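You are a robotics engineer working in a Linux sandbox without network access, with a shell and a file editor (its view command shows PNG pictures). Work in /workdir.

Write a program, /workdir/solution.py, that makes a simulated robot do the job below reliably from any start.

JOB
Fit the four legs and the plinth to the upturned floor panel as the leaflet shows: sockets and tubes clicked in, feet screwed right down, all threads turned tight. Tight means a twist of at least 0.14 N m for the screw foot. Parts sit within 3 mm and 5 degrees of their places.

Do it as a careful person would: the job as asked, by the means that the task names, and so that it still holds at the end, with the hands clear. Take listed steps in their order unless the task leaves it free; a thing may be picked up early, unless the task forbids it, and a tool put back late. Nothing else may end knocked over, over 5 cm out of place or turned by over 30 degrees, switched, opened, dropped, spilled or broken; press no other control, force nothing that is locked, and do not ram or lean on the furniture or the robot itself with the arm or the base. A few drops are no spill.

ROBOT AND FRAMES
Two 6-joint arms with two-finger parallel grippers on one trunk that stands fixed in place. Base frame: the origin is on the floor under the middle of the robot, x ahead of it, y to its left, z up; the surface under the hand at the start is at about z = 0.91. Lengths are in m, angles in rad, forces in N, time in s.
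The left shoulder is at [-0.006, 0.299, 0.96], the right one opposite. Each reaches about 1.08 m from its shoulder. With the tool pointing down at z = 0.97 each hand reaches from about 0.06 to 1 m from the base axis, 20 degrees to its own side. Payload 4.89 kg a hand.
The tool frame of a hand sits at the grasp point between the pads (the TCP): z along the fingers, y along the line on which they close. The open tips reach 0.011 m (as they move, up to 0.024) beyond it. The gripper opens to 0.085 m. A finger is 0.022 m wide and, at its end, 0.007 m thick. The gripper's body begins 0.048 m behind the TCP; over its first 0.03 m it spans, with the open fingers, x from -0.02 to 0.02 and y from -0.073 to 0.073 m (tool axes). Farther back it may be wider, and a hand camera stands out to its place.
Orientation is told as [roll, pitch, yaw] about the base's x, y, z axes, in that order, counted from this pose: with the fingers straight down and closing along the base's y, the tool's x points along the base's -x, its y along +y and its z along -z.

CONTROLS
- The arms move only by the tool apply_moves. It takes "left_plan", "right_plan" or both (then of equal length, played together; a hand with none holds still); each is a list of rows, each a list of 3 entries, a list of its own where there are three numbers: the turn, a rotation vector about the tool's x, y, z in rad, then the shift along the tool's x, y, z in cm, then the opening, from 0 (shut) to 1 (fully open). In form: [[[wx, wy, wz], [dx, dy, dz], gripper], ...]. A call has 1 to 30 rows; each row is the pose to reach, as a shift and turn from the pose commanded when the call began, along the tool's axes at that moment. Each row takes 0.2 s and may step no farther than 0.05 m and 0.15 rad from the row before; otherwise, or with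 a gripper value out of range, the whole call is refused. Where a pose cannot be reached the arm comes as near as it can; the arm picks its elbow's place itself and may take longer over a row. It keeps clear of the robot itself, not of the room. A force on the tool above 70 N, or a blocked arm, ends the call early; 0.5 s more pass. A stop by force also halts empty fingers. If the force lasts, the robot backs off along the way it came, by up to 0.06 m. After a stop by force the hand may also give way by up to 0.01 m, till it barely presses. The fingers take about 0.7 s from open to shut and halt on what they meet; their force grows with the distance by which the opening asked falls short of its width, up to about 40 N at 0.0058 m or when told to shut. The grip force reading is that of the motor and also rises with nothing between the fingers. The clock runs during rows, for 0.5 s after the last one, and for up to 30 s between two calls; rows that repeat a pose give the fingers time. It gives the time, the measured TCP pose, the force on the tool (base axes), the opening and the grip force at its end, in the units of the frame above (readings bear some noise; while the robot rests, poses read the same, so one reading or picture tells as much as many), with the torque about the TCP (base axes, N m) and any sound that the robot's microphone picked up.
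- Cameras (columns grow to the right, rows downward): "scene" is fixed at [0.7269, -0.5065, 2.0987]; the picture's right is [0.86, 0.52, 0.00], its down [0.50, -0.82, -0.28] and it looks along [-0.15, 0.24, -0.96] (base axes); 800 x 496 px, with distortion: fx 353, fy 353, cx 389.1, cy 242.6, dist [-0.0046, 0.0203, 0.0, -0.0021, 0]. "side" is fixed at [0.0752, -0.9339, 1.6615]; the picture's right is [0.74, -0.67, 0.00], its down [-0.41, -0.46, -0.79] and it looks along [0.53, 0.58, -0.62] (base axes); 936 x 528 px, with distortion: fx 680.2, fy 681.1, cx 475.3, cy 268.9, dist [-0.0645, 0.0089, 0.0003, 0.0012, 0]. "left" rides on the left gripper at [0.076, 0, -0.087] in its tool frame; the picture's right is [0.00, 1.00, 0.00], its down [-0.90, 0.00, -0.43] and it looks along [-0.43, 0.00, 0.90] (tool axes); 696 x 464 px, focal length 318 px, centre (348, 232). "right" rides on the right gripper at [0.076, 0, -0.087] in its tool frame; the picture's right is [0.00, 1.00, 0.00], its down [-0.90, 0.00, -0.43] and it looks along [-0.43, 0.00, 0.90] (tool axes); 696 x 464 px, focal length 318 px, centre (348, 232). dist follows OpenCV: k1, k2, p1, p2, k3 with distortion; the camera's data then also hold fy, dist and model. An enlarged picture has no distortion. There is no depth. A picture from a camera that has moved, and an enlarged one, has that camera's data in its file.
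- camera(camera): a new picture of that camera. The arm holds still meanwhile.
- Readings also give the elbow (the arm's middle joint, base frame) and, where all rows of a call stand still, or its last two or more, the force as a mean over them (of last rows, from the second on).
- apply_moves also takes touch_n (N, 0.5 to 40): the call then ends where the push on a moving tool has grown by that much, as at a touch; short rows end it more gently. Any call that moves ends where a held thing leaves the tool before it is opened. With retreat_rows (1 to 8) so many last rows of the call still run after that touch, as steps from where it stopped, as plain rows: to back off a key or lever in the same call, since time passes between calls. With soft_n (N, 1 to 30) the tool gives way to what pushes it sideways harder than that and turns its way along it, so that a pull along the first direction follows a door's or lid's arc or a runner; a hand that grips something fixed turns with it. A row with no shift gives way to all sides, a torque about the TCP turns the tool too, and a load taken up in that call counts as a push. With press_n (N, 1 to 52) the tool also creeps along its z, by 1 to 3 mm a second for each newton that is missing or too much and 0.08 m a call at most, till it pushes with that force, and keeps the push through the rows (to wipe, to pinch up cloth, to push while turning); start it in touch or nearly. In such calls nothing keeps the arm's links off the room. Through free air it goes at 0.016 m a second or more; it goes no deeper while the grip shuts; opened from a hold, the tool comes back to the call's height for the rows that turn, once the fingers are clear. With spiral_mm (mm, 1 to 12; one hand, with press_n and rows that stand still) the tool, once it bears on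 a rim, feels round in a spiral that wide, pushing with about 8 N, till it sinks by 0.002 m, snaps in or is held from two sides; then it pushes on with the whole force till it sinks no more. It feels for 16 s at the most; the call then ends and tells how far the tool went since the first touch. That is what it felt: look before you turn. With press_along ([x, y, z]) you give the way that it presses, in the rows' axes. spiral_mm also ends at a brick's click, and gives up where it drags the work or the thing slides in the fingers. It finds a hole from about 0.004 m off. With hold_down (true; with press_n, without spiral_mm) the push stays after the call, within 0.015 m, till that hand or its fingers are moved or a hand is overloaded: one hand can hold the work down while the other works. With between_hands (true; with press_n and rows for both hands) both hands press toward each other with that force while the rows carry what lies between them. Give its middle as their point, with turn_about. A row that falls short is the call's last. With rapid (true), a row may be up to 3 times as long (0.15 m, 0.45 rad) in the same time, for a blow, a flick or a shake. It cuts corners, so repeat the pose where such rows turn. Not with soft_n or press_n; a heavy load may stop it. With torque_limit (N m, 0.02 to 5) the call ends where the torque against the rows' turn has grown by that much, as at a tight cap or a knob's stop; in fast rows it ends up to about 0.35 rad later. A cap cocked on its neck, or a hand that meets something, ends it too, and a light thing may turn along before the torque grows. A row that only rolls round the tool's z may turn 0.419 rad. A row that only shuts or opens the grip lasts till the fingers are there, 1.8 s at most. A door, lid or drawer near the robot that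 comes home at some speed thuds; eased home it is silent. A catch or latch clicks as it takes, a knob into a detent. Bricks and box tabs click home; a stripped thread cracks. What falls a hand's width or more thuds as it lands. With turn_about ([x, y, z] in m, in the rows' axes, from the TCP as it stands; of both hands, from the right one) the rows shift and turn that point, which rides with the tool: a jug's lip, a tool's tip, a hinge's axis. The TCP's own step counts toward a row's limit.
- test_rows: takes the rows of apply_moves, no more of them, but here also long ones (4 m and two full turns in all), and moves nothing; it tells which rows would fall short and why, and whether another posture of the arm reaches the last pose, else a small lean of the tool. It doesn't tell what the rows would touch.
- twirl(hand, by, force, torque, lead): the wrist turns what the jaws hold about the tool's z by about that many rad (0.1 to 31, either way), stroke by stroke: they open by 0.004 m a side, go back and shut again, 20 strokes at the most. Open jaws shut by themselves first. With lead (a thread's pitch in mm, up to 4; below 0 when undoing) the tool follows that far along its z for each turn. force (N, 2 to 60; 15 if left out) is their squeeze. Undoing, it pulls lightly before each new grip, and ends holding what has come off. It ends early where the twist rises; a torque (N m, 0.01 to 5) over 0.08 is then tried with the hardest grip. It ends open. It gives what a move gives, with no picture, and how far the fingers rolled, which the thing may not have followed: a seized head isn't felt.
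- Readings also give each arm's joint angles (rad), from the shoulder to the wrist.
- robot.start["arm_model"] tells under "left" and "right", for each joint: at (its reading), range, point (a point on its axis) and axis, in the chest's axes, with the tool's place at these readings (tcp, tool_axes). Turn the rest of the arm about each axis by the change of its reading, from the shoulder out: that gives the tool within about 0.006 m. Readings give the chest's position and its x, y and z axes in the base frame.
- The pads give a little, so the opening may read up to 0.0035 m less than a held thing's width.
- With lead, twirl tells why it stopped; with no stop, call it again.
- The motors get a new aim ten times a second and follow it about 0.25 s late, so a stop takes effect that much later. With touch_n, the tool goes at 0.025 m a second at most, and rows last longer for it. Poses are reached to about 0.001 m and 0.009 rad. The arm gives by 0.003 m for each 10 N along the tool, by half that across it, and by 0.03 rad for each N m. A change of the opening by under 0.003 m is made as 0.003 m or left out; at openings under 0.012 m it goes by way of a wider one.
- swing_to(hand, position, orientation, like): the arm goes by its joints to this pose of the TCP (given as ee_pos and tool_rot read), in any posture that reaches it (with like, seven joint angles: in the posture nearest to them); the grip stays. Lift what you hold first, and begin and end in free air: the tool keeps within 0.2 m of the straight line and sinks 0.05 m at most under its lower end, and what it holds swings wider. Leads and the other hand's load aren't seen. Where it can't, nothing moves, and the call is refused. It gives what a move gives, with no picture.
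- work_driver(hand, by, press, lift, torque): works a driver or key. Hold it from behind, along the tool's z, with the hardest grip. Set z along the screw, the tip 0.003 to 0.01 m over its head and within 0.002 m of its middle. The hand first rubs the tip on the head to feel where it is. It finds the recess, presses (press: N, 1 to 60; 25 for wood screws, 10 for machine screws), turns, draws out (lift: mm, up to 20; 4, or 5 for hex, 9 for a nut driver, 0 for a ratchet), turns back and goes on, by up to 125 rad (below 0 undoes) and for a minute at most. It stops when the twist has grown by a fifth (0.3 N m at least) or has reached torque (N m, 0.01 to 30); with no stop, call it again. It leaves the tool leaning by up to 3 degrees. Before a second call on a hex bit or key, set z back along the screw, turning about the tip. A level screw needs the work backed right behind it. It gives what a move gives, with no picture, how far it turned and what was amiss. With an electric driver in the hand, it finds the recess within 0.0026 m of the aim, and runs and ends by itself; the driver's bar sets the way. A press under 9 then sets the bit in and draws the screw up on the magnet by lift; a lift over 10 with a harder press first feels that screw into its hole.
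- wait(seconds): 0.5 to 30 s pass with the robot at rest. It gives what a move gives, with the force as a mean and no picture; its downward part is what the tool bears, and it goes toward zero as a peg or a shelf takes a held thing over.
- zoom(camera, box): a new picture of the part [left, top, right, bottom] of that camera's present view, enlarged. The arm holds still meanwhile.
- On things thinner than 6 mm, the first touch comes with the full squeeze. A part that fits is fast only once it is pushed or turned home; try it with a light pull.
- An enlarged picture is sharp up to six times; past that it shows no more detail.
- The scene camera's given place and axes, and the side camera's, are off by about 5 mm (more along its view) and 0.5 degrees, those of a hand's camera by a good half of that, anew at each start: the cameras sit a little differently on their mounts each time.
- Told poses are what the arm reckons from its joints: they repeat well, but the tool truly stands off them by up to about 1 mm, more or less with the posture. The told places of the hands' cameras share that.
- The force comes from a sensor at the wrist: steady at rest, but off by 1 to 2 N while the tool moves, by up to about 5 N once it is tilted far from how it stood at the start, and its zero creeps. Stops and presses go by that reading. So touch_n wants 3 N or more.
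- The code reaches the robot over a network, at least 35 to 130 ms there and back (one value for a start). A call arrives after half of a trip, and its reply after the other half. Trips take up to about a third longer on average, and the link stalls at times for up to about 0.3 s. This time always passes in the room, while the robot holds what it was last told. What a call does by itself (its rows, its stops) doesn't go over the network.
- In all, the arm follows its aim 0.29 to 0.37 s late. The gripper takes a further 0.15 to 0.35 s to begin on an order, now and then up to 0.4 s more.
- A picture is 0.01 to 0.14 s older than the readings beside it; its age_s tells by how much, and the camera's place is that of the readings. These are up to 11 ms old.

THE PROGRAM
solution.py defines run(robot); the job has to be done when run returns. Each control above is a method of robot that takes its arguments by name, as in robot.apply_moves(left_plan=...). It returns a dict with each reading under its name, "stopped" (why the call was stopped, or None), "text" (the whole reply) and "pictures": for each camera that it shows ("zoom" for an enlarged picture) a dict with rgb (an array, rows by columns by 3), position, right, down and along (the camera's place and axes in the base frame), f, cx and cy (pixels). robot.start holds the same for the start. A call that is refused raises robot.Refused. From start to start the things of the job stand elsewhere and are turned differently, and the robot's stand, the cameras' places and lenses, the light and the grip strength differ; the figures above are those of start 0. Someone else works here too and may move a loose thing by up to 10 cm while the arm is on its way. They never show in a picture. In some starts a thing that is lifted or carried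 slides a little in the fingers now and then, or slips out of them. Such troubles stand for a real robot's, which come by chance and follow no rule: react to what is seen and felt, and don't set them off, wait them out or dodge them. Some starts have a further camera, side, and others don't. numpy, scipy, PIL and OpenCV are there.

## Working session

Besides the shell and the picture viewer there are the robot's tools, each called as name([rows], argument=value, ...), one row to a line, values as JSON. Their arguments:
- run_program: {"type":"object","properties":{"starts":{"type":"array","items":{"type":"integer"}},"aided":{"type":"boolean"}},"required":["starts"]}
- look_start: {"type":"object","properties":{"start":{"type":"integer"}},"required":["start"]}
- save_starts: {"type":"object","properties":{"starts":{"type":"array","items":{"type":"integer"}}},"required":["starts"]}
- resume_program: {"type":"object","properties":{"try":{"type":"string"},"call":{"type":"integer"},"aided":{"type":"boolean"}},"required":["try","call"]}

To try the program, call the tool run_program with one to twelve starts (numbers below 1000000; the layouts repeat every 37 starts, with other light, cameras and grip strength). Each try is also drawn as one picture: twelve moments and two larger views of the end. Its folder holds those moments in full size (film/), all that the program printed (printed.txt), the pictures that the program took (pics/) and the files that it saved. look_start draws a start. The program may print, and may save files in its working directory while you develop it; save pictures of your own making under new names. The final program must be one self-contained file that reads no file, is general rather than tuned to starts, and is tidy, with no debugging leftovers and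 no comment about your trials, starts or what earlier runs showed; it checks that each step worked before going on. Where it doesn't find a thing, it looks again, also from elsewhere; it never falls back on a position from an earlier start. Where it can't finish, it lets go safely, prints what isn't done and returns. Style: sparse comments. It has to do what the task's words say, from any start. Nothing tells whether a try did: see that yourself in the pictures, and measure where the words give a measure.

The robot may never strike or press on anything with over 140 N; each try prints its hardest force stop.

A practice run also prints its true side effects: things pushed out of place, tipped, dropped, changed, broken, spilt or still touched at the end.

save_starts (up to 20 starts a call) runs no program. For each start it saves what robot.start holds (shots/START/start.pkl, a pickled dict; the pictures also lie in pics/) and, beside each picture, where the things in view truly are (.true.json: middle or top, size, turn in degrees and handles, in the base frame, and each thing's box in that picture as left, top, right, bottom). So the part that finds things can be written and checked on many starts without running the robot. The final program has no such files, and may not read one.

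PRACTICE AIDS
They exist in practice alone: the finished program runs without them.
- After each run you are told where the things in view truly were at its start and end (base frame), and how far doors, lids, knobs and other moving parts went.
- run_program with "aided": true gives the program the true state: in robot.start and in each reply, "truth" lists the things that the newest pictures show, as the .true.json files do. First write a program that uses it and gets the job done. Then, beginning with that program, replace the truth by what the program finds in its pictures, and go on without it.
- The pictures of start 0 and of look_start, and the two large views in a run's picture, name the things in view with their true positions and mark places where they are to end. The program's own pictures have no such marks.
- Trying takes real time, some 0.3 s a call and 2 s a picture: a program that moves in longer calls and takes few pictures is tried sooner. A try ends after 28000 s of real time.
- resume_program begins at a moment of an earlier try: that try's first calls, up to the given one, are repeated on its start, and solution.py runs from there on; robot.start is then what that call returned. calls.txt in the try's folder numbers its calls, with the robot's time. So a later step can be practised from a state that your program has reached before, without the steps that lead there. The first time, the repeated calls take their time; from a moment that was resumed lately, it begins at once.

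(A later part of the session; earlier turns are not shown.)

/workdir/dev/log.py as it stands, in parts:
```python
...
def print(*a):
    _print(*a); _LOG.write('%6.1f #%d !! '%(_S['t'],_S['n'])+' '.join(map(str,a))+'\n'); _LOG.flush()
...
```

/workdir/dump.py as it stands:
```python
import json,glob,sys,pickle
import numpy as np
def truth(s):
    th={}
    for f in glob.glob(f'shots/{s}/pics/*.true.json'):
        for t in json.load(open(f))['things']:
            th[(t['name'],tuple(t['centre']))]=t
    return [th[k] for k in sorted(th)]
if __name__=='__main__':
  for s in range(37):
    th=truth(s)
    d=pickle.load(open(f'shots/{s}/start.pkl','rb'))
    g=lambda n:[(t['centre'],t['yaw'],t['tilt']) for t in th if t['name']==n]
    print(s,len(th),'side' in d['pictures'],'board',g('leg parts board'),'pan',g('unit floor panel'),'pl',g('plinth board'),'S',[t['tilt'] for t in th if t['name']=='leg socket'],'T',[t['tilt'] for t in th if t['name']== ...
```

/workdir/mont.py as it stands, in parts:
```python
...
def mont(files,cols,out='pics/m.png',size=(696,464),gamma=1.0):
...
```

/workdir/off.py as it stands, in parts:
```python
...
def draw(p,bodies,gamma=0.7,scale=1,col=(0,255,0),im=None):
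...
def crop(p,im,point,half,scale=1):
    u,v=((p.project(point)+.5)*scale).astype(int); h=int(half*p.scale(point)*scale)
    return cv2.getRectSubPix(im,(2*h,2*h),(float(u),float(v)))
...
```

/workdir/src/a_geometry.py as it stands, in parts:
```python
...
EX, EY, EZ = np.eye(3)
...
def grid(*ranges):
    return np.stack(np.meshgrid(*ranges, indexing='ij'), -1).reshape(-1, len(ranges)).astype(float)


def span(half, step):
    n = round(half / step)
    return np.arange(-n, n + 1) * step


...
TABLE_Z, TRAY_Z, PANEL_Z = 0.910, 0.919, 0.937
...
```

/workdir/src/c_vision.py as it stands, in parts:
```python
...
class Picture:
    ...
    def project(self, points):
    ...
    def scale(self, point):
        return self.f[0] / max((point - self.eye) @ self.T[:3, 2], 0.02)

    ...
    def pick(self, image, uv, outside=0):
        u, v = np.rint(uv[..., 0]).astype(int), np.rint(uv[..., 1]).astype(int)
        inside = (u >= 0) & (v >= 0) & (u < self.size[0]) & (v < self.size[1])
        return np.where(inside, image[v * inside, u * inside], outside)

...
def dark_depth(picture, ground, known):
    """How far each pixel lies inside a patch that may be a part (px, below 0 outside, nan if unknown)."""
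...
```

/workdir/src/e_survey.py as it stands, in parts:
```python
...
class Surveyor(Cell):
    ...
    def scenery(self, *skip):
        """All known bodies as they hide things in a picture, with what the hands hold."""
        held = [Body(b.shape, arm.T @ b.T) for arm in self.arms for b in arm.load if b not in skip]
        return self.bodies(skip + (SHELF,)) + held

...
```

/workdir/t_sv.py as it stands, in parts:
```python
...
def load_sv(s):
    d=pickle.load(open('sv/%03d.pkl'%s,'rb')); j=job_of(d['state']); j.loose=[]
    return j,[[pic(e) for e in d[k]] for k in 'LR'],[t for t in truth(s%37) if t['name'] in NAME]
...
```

```bash
cd /workdir; cat > t_x.py <<'P'
from t_sv import *
ims=[]
for s,W,k in ((121,[0.88, 0.365, 0.929],0),(129,[0.774, -0.376, 0.929],1),(179,[0.824, -0.304, 0.929],1),(64,[0.685, 0.495, 0.926],0)):
    j,sides,tr=load_sv(s); W=np.array(W); c=j.panel[:3,3]+.38*j.arms[k].side*EY
    ground = c * [1, 1, 0] + grid(span(.28, 0.004), span(.21, 0.004), [TRAY_Z]); ds=[]
    for p in sides[k]:
        d=dark_depth(p,ground[::7],j.scenery()); ds.append(d)
        im=draw(p,[],gamma=.6); m=(np.nan_to_num(d,nan=-1)>0).astype(np.uint8); im[(m>0)&(cv2.erode(m,np.ones((3,3)))==0)]=(0,255,0); im[np.isnan(d)]//=2
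        ims.append(cv2.resize(crop(p,im,W,.07),(260,260)))
    pts=W*[1,1,0]+grid(span(.02,.004),span(.02,.004),TRAY_Z+np.array([.006,.018,.03,.045]))
    ins=np.nan_to_num(np.array([1e3*p.pick(d,p.project(pts),np.nan)/p.scale(c) for p,d in zip(sides[k],ds)]),nan=99); so=np.sort(ins,0)
    print(s,'best min',ins[:,so[0].argmax()].round(),'best 2nd',ins[:,so[1].argmax()].round())
mont(ims,4,size=(260,260))
P
python3 t_x.py
```

```text
121 best min [ 9. 10. 11.  9.] best 2nd [11.  8. 11. 10.]
129 best min [99. 15. 16. 99.] best 2nd [99. 99.  6. 99.]
179 best min [13. 13. 99. 14.] best 2nd [99. -9. 99. 99.]
64 best min [99. 99. 99. 99.] best 2nd [99. 99. 99.  5.]
```

View /workdir/pics/m.png

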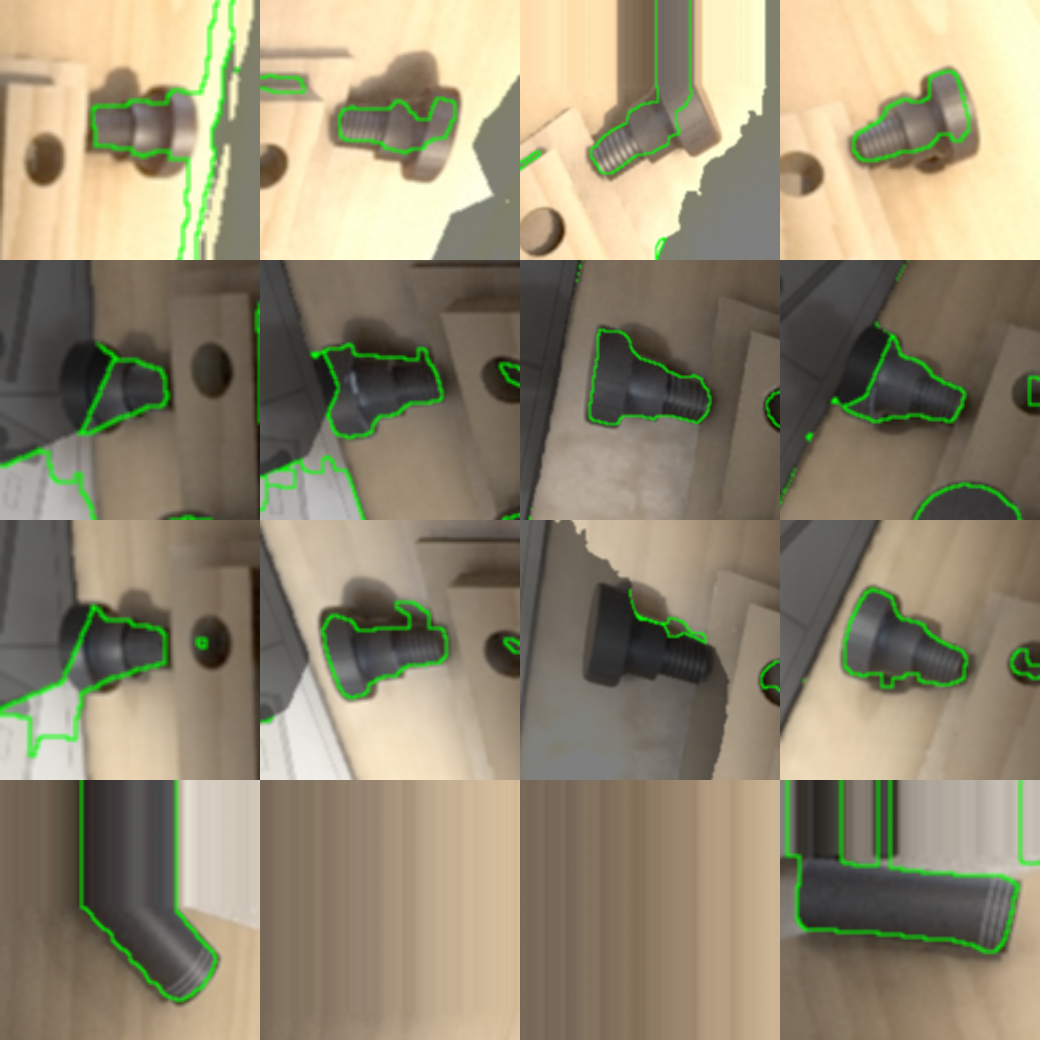

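```bash
cd /workdir && cmp solution.py bak/final_034.py; wc -l solution.py src/*.py; ls; cat final.sh build.sh
```

```text
  2107 solution.py
   189 src/a_geometry.py
   161 src/b_arms.py
   463 src/c_vision.py
   235 src/d_cell.py
   159 src/e_survey.py
   343 src/f_parts.py
   149 src/g_feet.py
   363 src/h_plinth.py
    73 src/z_job.py
  4242 total
__pycache__
bak
build.sh
det.sh
dev
dump.py
ed.py
final.sh
lg.sh
lint.py
mk_pl.py
mk_sv.py
mont.py
near.py
off.py
pics
pl
res.sh
runs
rv.py
shots
solution.py
src
start0
sv
sv.sh
t_det.py
t_far.py
t_ins.py
t_lab.py
t_lo.py
t_meet.py
t_pan.py
t_park.py
t_pix.py
t_pl.py
t_pl2.py
t_pl3.py
t_pl4.py
t_plan.py
t_plan2.py
t_plan3.py
t_pls.py
t_ring.py
t_sv.py
t_tight.py
t_tight2.py
t_tight3.py
t_tight4.py
t_tmp.py
t_tone.py
t_top.py
t_tr.py
t_v.py
t_when.py
t_x.py
#!/bin/bash
# builds the final solution.py: all sources without the log lines
cd /workdir && cat src/*.py | grep -vE '^\s*log\(' | cat -s > /tmp/final0.py
python3 - <<'P'
import re
s=open('/tmp/final0.py').read()
s=re.sub(r'\n+(?=(def |class |# -{10}))',lambda m:'\n\n\n',s)
s=re.sub(r'(# -{10,} [^\n]*)\n\n\n',r'\1\n\n',s)
open('/tmp/final.py','w').write(s)
P
python3 -m py_compile /tmp/final.py && wc -l /tmp/final.py; grep -n '\blog(' /tmp/final.py | grep -v 'np\.log'
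#!/bin/bash
# usage: build.sh [dev hook files...]
cd /workdir && cat src/*.py "$@" > solution.py && python3 -m py_compile solution.py && wc -l solution.py
```

```bash
cd /workdir && cat src/c_vision.py
```

```text
# ---------------------------------------------------------------- pictures

CAMERA = pose((0.076, 0, -0.087), axes(np.array([-0.4309, 0, 0.9024]), EY))

# How a thing's edge shows on the way out: weights of brightening, darkening and warming.
TONES = {'hole': (14, -14, 0), 'dark': (13, 8, 16), 'grey': (0, 0, 20), 'board': (8, 8, 20)}


def nudge(T, change):
    return T @ pose(change[:3]) @ turn(change[3:])


class Picture:
    def __init__(self, data, arm=None, other=None):
        self.rgb = data['rgb'].astype(np.float32)
        self.size = np.array(self.rgb.shape[1::-1])
        self.f = np.array([data['f'], data.get('fy', data['f'])])
        self.centre = np.array([data['cx'], data['cy']]) - 0.5
        self.dist = data.get('dist')
        self.told = pose(data['position'], axes(np.array(data['along']), np.array(data['right'])))
        self.arm = arm
        self.aim(arm.lens if arm else np.zeros(6))
        self.fingers = np.zeros(self.rgb.shape[:2], np.uint8)
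        if arm:
            self.mask_fingers(self.told @ inv(CAMERA), arm.gap)
        if other:
            self.mask_fingers(other.T, other.gap)
            for ball in np.concatenate(other.balls(other.T, other.gap)):
                if ball[3] > 0.0105 and (ball[:3] - self.eye) @ self.T[:3, 2] > ball[3]:
                    circle = heading(np.arange(12) * np.pi / 6) @ axes(ball[:3] - self.eye, self.T[:3, 0]).T
                    self.paint(self.fingers, ball[:3] + ball[3] * circle)

    def mask_fingers(self, tool, gap):
        for side in (1, -1):
            balls = finger_balls(gap, side)
            boxes = balls[:, None, :3] + grid([-1, 1], [-1, 1], [-1, 1]) * (balls[:, None, 3:] + 0.0015)
            for group in (boxes[:27], boxes[[12, 14, 24, 26, 27, 28]], boxes[27:]):
                self.paint(self.fingers, place(tool, group.reshape(-1, 3)))
        self.paint(self.fingers, place(tool, Solid((0, 0, -0.064), (0.021, 0.06, 0.009)).corners))

    def aim(self, lens):
        self.T = nudge(self.told, lens)
        self.eye = self.T[:3, 3]

    def project(self, points):
        v = (points - self.eye) @ self.T[:3, :3]
        xy = v[..., :2] / np.maximum(v[..., 2:], 0.01)
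        if self.dist is not None:
            k1, k2, p1, p2, k3 = self.dist
            r2 = np.minimum((xy * xy).sum(-1, keepdims=True), 2)
            xy = xy * (1 + r2 * (k1 + r2 * (k2 + r2 * k3)) + 2 * (xy @ [p2, p1])[..., None]) + r2 * [p2, p1]
        return xy * self.f + self.centre

    def scale(self, point):
        return self.f[0] / max((point - self.eye) @ self.T[:3, 2], 0.02)

    def paint(self, mask, corners):
        uv = np.clip(self.project(corners), -4000, 4000)
        cv2.fillConvexPoly(mask, cv2.convexHull((uv * 16).astype(np.int32)), 1, shift=4)

    def cover(self, bodies):
        mask = np.zeros_like(self.fingers)
        for body in bodies:
            for piece in body.shape.pieces:
                self.paint(mask, place(body.T, piece))
        return mask

    def pick(self, image, uv, outside=0):
        u, v = np.rint(uv[..., 0]).astype(int), np.rint(uv[..., 1]).astype(int)
        inside = (u >= 0) & (v >= 0) & (u < self.size[0]) & (v < self.size[1])
        return np.where(inside, image[v * inside, u * inside], outside)

    def sample(self, image, uv):
        return cv2.remap(image, uv.astype(np.float32), None, cv2.INTER_LINEAR, borderMode=cv2.BORDER_REPLICATE)

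    def shows(self, points):
        return self.pick(self.fingers, self.project(points), 1) == 0

    @cached_property
    def warmth(self):
        """Red over blue: high on wood, low on everything that belongs to the job."""
        smooth = np.log(cv2.GaussianBlur(self.rgb, (0, 0), 1.2) + 6)
        return smooth[..., 0] - smooth[..., 2]

    @cached_property
    def light(self):
        return np.log(cv2.GaussianBlur(self.rgb.mean(2), (0, 0), 0.8) + 40)

    def outline(self, body):
        """Points on the body's outline, and its outward direction there in the picture."""
        points, normals = [np.zeros((0, 3))], [np.zeros((0, 2))]
        if body.shape.facing and body.shape.facing * unit(self.eye - body.middle) @ body.T[:3, 2] < 0.25:
            return points[0], normals[0]
        for piece in body.shape.pieces:
            corners = place(body.T, piece)
            uv = self.project(corners)
            hull = cv2.convexHull(uv.astype(np.float32), returnPoints=False)[:, 0]
            side = uv[np.roll(hull, -1)] - uv[hull]
            length = np.r_[0, np.cumsum(norm(side, axis=1))]
            count = int(np.clip(length[-1] / 3, 4, 240))
            marks = (np.arange(count) + 0.5) * length[-1] / count
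            i = np.clip(np.searchsorted(length, marks) - 1, 0, len(hull) - 1)
            t = ((marks - length[i]) / np.maximum(length[i + 1] - length[i], 1e-9))[:, None]
            points.append(corners[hull[i]] * (1 - t) + corners[np.roll(hull, -1)[i]] * t)
            normals.append(unit(side[i][:, ::-1] * [1, -1]))
        points, normals = np.concatenate(points), np.concatenate(normals)
        if len(body.shape.pieces) == 1:
            return points, normals
        free = self.pick(self.cover([body]), self.project(points) + 2.5 * normals) == 0
        return points[free], normals[free]

    def in_view(self, points, normals, hidden, screens):
        """Which outline points are clear of the hidden pixels and not behind one of the screens."""
        uv = self.project(points)
        free = np.all([self.pick(hidden, uv + offset * normals, 1) == 0 for offset in (-3, 0, 4)], 0)
        rays = points + np.geomspace(0.006, 0.11, 10)[:, None, None] * unit(self.eye - points)
        for body in screens:
            free &= body.distance(rays).min(0) > 0
        return free

    def edges(self, body, hidden, reach, screens=()):
        """Outline points in view, their normals, how far out the edge lies (px) and how clear it is."""
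        points, normals = self.outline(body)
        free = self.in_view(points, normals, hidden, screens)
        points, normals = points[free], normals[free]
        if len(points) < 5:
            return None
        offsets = span(reach + 1, 0.5)
        across = self.project(points)[:, None] + offsets[:, None] * normals[:, None]
        light, warmth = (p[:, 2:] - p[:, :-2] for p in (self.sample(self.light, across), self.sample(self.warmth, across)))
        brighter, darker, warmer = TONES[body.shape.tone]
        rise, offsets = np.where(light > 0, brighter, -darker) * light + warmer * warmth, offsets[1:-1]
        peaks = (rise[:, 1:-1] >= rise[:, :-2]) & (rise[:, 1:-1] > rise[:, 2:])
        best = 1 + (peaks * rise[:, 1:-1].clip(0) * np.exp(-(offsets[1:-1] / reach) ** 2)).argmax(1)
        before, top, after = (rise[np.arange(len(best)), best + k] for k in (-1, 0, 1))
        found = offsets[best] + np.clip(0.25 * (after - before) / np.maximum(2 * top - before - after, 1e-6), -0.5, 0.5)
        return points, normals, found, np.clip(top, 0, 1) * peaks.any(1)


def robust_step(J, offsets, weights, drift, spread, scatter):
    """The change that explains the offsets best, with outliers discounted and a prior spread."""
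    J, step = J * spread, np.zeros(len(spread))
    for width in (3 * scatter, 1.5 * scatter, scatter, scatter):
        w = weights / (1 + ((offsets - J @ step) / width) ** 2) / 2
        step = np.linalg.solve(J.T @ (J * w[:, None]) + np.eye(len(spread)), J.T @ (w * offsets) - drift / spread)
    return step * spread


def edge_slopes(picture, points, normals, frame):
    """How far the outline moves outward in the picture for each shift and turn in the frame."""
    directions = frame[:3, :3].T[:, None]
    moves = np.concatenate([np.broadcast_to(directions, (3, len(points), 3)), np.cross(directions, points - frame[:3, 3])])
    return ((picture.project(points + 1e-5 * moves) - picture.project(points)) * normals).sum(-1).T / 1e-5


def fit(pictures, shapes, T, spread, others=(), reaches=(0.008, 0.005, 0.003, 0.002), frame=None):
    """Moves the shapes' pose onto their edges; gives it and the share of the outline that agrees.

    spread: how far the pose may shift along and turn about the frame's axes.
    """
    if frame is None:
        frame = pose(place(T, shapes[0].middle[None])[0])
    offset, drift, spread = inv(frame) @ T, np.zeros(6), np.maximum(spread, 1e-6)
    hidden = [p.fingers | p.cover(b for b in others if b.shape.tone == 'dark') for p in pictures]
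    screens = [b for b in others if b.shape.tone != 'dark']
    shapes = list(shapes) + shapes[0].mouths
    agreement = 0
    for reach in reaches:
        T, rows = nudge(frame, drift) @ offset, []
        for picture, mask in zip(pictures, hidden):
            pixels = float(np.clip(reach * picture.scale(frame[:3, 3]), 2, 30))
            for shape in shapes:
                darker = [Body(s, T) for s in shapes if s.tone == 'dark' and shape is BOARD]
                found = picture.edges(Body(shape, T), mask | picture.cover(darker) if darker else mask, pixels, screens)
                if found:
                    J = edge_slopes(picture, found[0], found[1], pose(drift[:3] @ frame[:3, :3].T) @ frame)
                    rows.append(np.c_[J, found[2], found[3], np.full(len(J), max(pixels / 4, 0.6))])
        if not rows:
            return T, 0
        rows = np.concatenate(rows)
        step = robust_step(rows[:, :6], rows[:, 6], rows[:, 7], drift, spread, rows[:, 8])
        drift = drift + step
        miss = rows[:, 6] - rows[:, :6] @ step
        agreement = (rows[:, 7] * np.exp(-0.5 * (miss / (2 * rows[:, 8])) ** 2)).sum() / (len(rows) + 10)
    return nudge(frame, drift) @ offset, agreement


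def best_fit(fits):
    return max(fits, key=lambda f: f[1])


def calibrate(pictures, panel):
    """Finds how each hand camera sits on its mount, together with the panel, from the holes."""
    arms = list(dict.fromkeys(p.arm for p in pictures))
    spread = np.r_[[0.01, 0.01, 1e-6, 1e-6, 1e-6, 0.03], np.tile([0.003] * 3 + [0.006] * 3, len(arms))]
    drift = np.zeros(len(spread))
    for shape, reach in [(PANEL, 12), (PANEL, 8), (PANEL, 5), (BORES, 5), (BORES, 3), (BORES, 2), (BORES, 2)]:
        blocks = []
        for picture in pictures:
            found = picture.edges(Body(shape, nudge(panel, drift[:6])), picture.fingers, reach)
            if found:
                J, column = np.zeros((len(found[0]), len(spread))), 6 + 6 * arms.index(picture.arm)
                J[:, :6] = edge_slopes(picture, found[0], found[1], panel)
                J[:, column:column + 6] = -edge_slopes(picture, found[0], found[1], picture.T)
                blocks.append(np.c_[J, found[2], found[3]])
        if not blocks:
            return panel, 0
        rows = np.concatenate(blocks)
        bias = np.median(rows[:, -2]) if shape is BORES else 0
        drift += robust_step(rows[:, :-2], rows[:, -2] - bias, rows[:, -1], drift, spread, reach / 4)
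        for i, arm in enumerate(arms):
            arm.lens = drift[6 + 6 * i:12 + 6 * i].copy()
        for picture in pictures:
            picture.aim(picture.arm.lens)
    return nudge(panel, drift[:6]), np.mean(rows[:, -1] * (np.abs(rows[:, -2] - bias) < 1))


def plate_scores(pictures, corner, sides, poses, band, shade=0.0):
    """How well a grey rectangle in each pose stands out against wood: by being cooler or, with shade, darker."""
    t = np.linspace(0.06, 0.94, 10)[:, None]
    a, b = np.array(sides)
    rim = corner + np.array([t * a, t * a + b, t * b, t * b + a])
    outward = np.array([-unit(b), unit(b), -unit(a), unit(a)])[:, None] * band
    scores = np.zeros(len(poses))
    for p in pictures:
        tone = np.where(p.fingers, np.nan, p.warmth + shade * p.light)
        for part in np.array_split(np.arange(len(poses)), 1 + len(poses) // 4000):
            inner, outer = (p.pick(tone, p.project(place(poses[part], (rim + k * outward).reshape(-1, 3))), np.nan)
                            for k in (-1, 1))
            scores[part] += np.nan_to_num(np.clip((outer - inner) / 0.3, -1, 1)).mean(1) / len(pictures)
    return scores


def plate_search(pictures, corner, sides, poses, band, shade=0.0):
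    scores = plate_scores(pictures, corner, sides, poses, band, shade)
    return poses[scores.argmax()], scores.max()


def layouts(T, dx, dy, yaw):
    g = grid(dx, dy, yaw)
    return pose(T[:3, 3] + g * [1, 1, 0]) @ turn(EZ, g[:, 2]) @ pose(R=T[:3, :3])


def find_panel(pictures, near, reach, swing):
    corner, sides = np.array([-0.150, -0.182, 0]), (0.300 * EX, 0.364 * EY)
    T, _ = plate_search(pictures, corner, sides,
                        layouts(near, span(reach, 0.015), span(reach, 0.015), span(swing, 0.1)), 0.016)
    T, score = plate_search(pictures, corner, sides,
                            layouts(T, span(0.015, 0.003), span(0.015, 0.003), span(0.1, 0.02)), 0.007)
    return T, score


def blue_bar(pictures, panel):
    """How much bluer than the panel the place of the bar beside FRONT is."""
    strip = grid(np.arange(0.110, 0.145, 0.001), np.r_[-0.14:-0.06:0.005, 0.06:0.14:0.005], [0])
    total = 0
    for p in pictures:
        uv = p.project(place(panel, strip))
        warmth = np.where(p.shows(place(panel, strip)), p.pick(p.warmth, uv), 0).reshape(35, -1)
        total += (np.median(warmth, 0) - warmth.min(0)).mean()
    return total


def find_tray(pictures, panel):
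    """The tray lies about under the panel; its holders show as light blocks with dark holes."""
    holes = grid([0.123, -0.098], [0.26, 0.35, -0.26, -0.35], [0.017])
    rims = holes[:, None] + heading(np.arange(8) * np.pi / 4) * 0.019
    poses = layouts(pose(panel[:3, 3] * [1, 1, 0] + TRAY_Z * EZ), span(0.11, 0.003), span(0.11, 0.003), span(0.06, 0.015))
    ground = grid(span(0.36, 0.002), span(0.54, 0.002), [0])
    views = []
    for p in pictures:
        points = ground + panel[:3, 3]
        red = np.log(p.pick(cv2.GaussianBlur(p.rgb[..., 0], (0, 0), 1), p.project(points)) + 8)
        red = red.reshape(361, -1).astype(np.float32)
        ring = np.min([np.roll(red, d, (0, 1)) for d in np.rint((rims[0] - holes[0])[:, :2] / 0.002).astype(int)], 0)
        views.append(np.where(p.shows(points).reshape(red.shape), np.clip(ring - red, 0, 0.5), 0))
    spots = cv2.GaussianBlur(np.sum(views, 0), (0, 0), 2)
    cells = np.rint((place(poses, holes)[..., :2] - panel[:2, 3] + [0.36, 0.54]) / 0.002).astype(int)
    scores = np.sqrt(spots[cells[..., 0], cells[..., 1]]).sum(1)
    return poses[(scores - 3 * norm(poses[:, :2, 3] - panel[:2, 3], axis=1)).argmax()]


def find_leaflet(pictures, panel):
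    lean = turn(EY, 0.42)
    corner, sides = -0.21 * EY, (0.42 * EY, 0.29 * lean[:3, 2])
    near = pose(panel[:3, 3] * [1, 1, 0] + [0.35, -0.5, TABLE_Z]) @ turn(EZ, -0.2)
    T, _ = plate_search(pictures, corner, sides, layouts(near, span(0.22, 0.015), span(0.22, 0.015), span(0.6, 0.08)), 0.02)
    return T @ lean


def inward(mask):
    return cv2.distanceTransform(mask.astype(np.uint8), cv2.DIST_L2, 3)


def dark_depth(picture, ground, known):
    """How far each pixel lies inside a patch that may be a part (px, below 0 outside, nan if unknown)."""
    scale = picture.scale(ground.mean(0))
    free = (picture.fingers | picture.cover(b for b in known if b.shape.tone == 'dark')) == 0
    seen = picture.pick(picture.warmth, picture.project(ground[picture.shows(ground)]))
    cool = free & (picture.warmth < (np.percentile(seen, 80) if len(seen) else 0.5) - 0.25)
    backdrop = cool & (inward(inward(cool) < 0.04 * scale) < 0.046 * scale)
    light = np.log(cv2.GaussianBlur(picture.rgb.mean(2), (0, 0), 1) + 5)
    regions = [free & (inward(picture.cover([body]) == 0) < 2.5) for body in known if body.shape is PANEL]
    grey = np.any(regions, 0)
    wood, tone, size = (free & ~backdrop & ~grey).astype(np.float32), light + 6 * picture.warmth, (int(0.15 * scale) | 1,) * 2
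    patch = tone < cv2.blur(tone * wood, size) / (cv2.blur(wood, size) + 1e-6) - 0.9
    for region in regions:
        if region.any():
            shade = np.median(light[region]) - light
            dark = region & (shade > np.clip(0.5 * cv2.dilate(shade, np.ones((int(0.025 * scale) | 1,) * 2)), 0.45, 0.8))
            patch[region] = inward(inward(~dark) < 0.008 * scale)[region] > 0.008 * scale - 1
    patch = cv2.morphologyEx((patch & free).astype(np.uint8), cv2.MORPH_OPEN, np.ones((3, 3)))
    patch = cv2.morphologyEx(patch, cv2.MORPH_CLOSE, np.ones((5, 5)))
    depth = inward(patch) - inward(patch == 0)
    return np.where(free & (grey | ~backdrop), depth - 0.5 * np.sign(depth), np.nan)


def attitudes(shape):
    """Poses with the shape's middle at the origin and its axis in all directions."""
    steps = [(0, 1), (25, 8), (47, 12), (70, 16), (90, 18), (110, 16), (145, 8), (180, 1)]
    directions = np.concatenate([leaning(rad(np.full(n, tilt)), np.arange(n) * 2 * np.pi / n) for tilt, n in steps])
    if shape is TUBE:
        directions = np.r_[[EZ], leaning(rad(np.full(18, 90)), np.arange(18) * np.pi / 18), directions[9:21]]
    return pose(R=axes(directions, np.array([0.83, 0.55, 0.07]))) @ pose(-shape.middle)


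def guesses(pictures, depths, seed, shape):
    """The attitudes and places near the seed whose outlines follow the patches best."""
    poses = attitudes(shape)
    corners = place(poses, shape.corners)
    reach = (0.025, 0.01) if shape is TUBE else (0.015, 0.015)
    bearings = turn(EZ, np.arctan2(poses[:, 1, 2], poses[:, 0, 2]))
    shifts = place(bearings, grid(span(reach[0], 0.005), span(reach[1], 0.005), [0, 0.008, 0.017, 0.026]))
    middles = seed * [1, 1, 0] + (TABLE_Z - corners[..., 2].min(1))[:, None] * EZ
    corners = corners + middles[:, None]
    cost = np.zeros(shifts.shape[:2])
    for picture, depth in zip(pictures, depths):
        extreme = (picture.project(corners) @ heading(np.arange(16) * np.pi / 8)[:, :2].T).argmax(1)
        rim = np.take_along_axis(corners, extreme[..., None], 1)
        if shape is TUBE:
            rim = np.concatenate([rim, (rim + np.roll(rim, 1, 1)) / 2], 1)
        inside = picture.pick(depth, picture.project(rim[:, None] + shifts[:, :, None]), np.nan) / picture.scale(seed)
        cost += np.nan_to_num(np.where(inside > 0, np.minimum(inside, 0.005), np.minimum(-inside, 0.012)), nan=0.003).mean(-1)
    return [(cost[i, k] / len(pictures), shape, pose(middles[i] + shifts[i, k]) @ poses[i])
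            for i, k in enumerate(cost.argmin(1))]


def fit_part(pictures, part, others, reaches=(0.009, 0.006, 0.004, 0.002)):
    T, agreement = fit(pictures, [part.shape], part.T, [0.01, 0.01, 0.01, 0.25, 0.25, 0], others, reaches,
                       part.T @ pose(part.shape.middle))
    return Body(part.shape, T), agreement


def refit_part(pictures, part, shapes, others):
    """The best fit at the part's place, tried for each of the shapes from all attitudes."""
    starts = [part] + [Body(shape, pose(part.middle) @ T) for shape in shapes for T in attitudes(shape)]
    return best_fit(fit_part(pictures, start, others) for start in starts)


def by_rings(pictures, tube, others=()):
    """The tube turned and slid so that its three light rings are at the top end, and how clear they are."""
    marks = np.arange(-0.02, 0.134, 0.0005)
    response = np.zeros(len(marks))
    for picture in pictures:
        eye = place(inv(tube.T), picture.eye[None])[0]
        around = 0.0155 * heading(np.arctan2(eye[1], eye[0]) + span(0.7, 0.1))
        uv = picture.project(place(tube.T, around[:, None] + marks[:, None] * EZ))
        seen = picture.pick(picture.fingers | picture.cover(b for b in others if b.shape.tone == 'dark'), uv, 1) == 0
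        light = picture.sample(np.log(picture.rgb.mean(2) + 10), uv)
        profile = np.where(seen.sum(0) > 4, (light * seen).sum(0) / seen.sum(0).clip(1), np.nan)
        rings, gaps, beside = ([np.roll(profile, k) for k in ks] for ks in ((-8, 0, 8), (-4, 4), (-13, 13)))
        contrast = np.nan_to_num(np.min(rings, 0) - (np.mean(gaps, 0) + np.max(beside, 0)) / 2).clip(0, 0.25)
        response += np.max([np.roll(contrast, k) - 0.005 * abs(k) for k in range(-3, 4)], 0) / len(pictures)
    near_end = np.abs(np.abs(marks - tube.shape.middle[2]) - 0.0473) < 0.022
    best = (response * near_end).argmax()
    flip = turn(EX, np.pi * (marks[best] < tube.shape.middle[2]))
    return Body(TUBE, tube.T @ along(EZ, marks[best]) @ flip @ along(EZ, 0.0097 - TUBE.height)), response[best]


def filling(pictures, depths, part, others):
    """The share of the part's outline that has a dark patch inside it and none outside."""
    marks = []
    for picture, depth in zip(pictures, depths):
        points, normals = picture.outline(part)
        uv, step = picture.project(points), 0.004 * picture.scale(part.middle) * normals
        inner, outer = (np.nan_to_num(np.sign(picture.pick(depth, uv + k * step, np.nan))) for k in (-1, 1))
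        outer[picture.pick(picture.cover(b for b in others if b.shape.tone == 'dark'), uv + step) > 0] = -1
        free = picture.in_view(points, normals, picture.fingers, [b for b in others if b.shape.tone != 'dark'])
        marks.append(np.where(free, np.where(inner < 0, -1, inner * (1 - outer) / 2), 0.2))
    return np.concatenate(marks).mean()


def overlap(a, b):
    balls = a.shape.balls
    return -(b.distance(place(a.T, balls[:, :3])) - balls[:, 3]).min()


def find_parts(pictures, centre, half, known):
    """The loose parts within that distance of the centre, each with a score."""
    ground = centre * [1, 1, 0] + grid(span(half[0], 0.004), span(half[1], 0.004), [TRAY_Z])
    depths = [dark_depth(p, ground[::7], known) for p in pictures]
    points = ground[:, None] + np.array([0.006, 0.018, 0.03, 0.045])[:, None] * EZ
    inside = np.array([p.pick(d, p.project(points), np.nan) / p.scale(centre) for p, d in zip(pictures, depths)])
    thick = np.where((~np.isnan(inside)).sum(0) >= 2, np.nan_to_num(inside, nan=1).min(0), 0)
    points, thick, found = points[thick > 0.008], thick[thick > 0.008], []
    apart = np.all([b.distance(points) > 0.004 for b in known if b.shape is not TRAY], 0)
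    points, thick = points[apart], thick[apart]
    for _ in range(60):
        if not len(points):
            break
        seed = points[thick.argmax()]
        apart = norm((points - seed)[:, :2], axis=1) > 0.02
        points, thick = points[apart], thick[apart]
        found += [g for shape in PARTS for g in sorted(guesses(pictures, depths, seed, shape), key=lambda g: g[0])[:6]]
    tried, scored = [], []
    for cost, shape, T in sorted(found, key=lambda g: g[0]):
        part = Body(shape, T)
        near = [(c, b) for c, b in tried if norm(b.middle - part.middle) < 0.022]
        if cost > min([0.0048] + [c + 0.0013 for c, _ in near]) or len(near) >= 8 or any(
                b.shape is shape and b.T[:3, 2] @ T[:3, 2] > 0.92 for _, b in near):
            continue
        tried.append((cost, part))
        part, agreement = fit_part(pictures, part, known)
        scored.append((agreement + filling(pictures, depths, part, known), part))
    parts, doubtful = [], []
    for score, part in sorted(scored, key=lambda s: -s[0]):
        if part.shape is not TUBE and 0.6 < score < 1.3 and all(overlap(part, b) < 0.006 for b in parts + doubtful):
            doubtful.append(part)
            part = refit_part(pictures, part, (SOCKET, FOOT), known + parts)[0]
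        if all(overlap(part, b) < 0.006 for b in parts + known if b.shape is not TRAY):
            parts.append(part)
    scored = []
    for part in parts:
        others = known + [b for b in parts if b is not part]
        ringed, clear = by_rings(pictures, part, others) if part.shape is TUBE else (part, 1)
        part, agreement = fit_part(pictures, ringed if clear > 0.03 else part, others, (0.003, 0.002, 0.002))
        scored.append((agreement + filling(pictures, depths, part, others) - 0.4 * (clear < 0.03), part))
    return scored


def fit_plinth(pictures, T, others, spread=(0.01, 0.01, 0, 0, 0, 0.05), reaches=(0.016, 0.012, 0.008, 0.005, 0.003, 0.002)):
    """The plinth's pose, and how well both its outline and its clips agree."""
    T, agreement = fit(pictures, PLINTH, T, spread, others, reaches)
    return T, min(agreement, fit(pictures, PLINTH[1:], T, np.full(6, 0.001), others + [Body(BOARD, T)], (0.003, 0.002))[1])


def find_plinth(pictures, centre, floors, reach, others):
    """The upright plinth near that place on one of the floors, whichever way it faces, and how well it agrees."""
    corner, sides, fits = -0.2 * EY, (0.4 * EY, BOARD_TOP * EZ), []
    poses = layouts(pose((*centre[:2], floors[0])), span(reach, 0.015), span(reach, 0.02), span(0.45, 0.075))
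    scores = [plate_scores(pictures, corner, sides, poses, 0.02, shade) for shade in (0, 0.6)]
    for i in (0, 1, 0, 1, 0, 1):
        board = poses[scores[i].argmax()]
        for score in scores:
            score[norm(poses[:, :3, 3] - board[:3, 3], axis=1) < 0.025] = -1
        board, _ = plate_search(pictures, corner, sides,
                                layouts(board, span(0.016, 0.004), span(0.02, 0.005), span(0.08, 0.02)), 0.01, 0.6 * i)
        fits += [fit_plinth(pictures, at_height(board, z) @ turn(EZ, angle) @ along(EX, -BOARD_X), others)
                 for z in floors for angle in (0, np.pi)]
        if best_fit(fits)[1] > 0.45:
            break
    return best_fit(fits)
```

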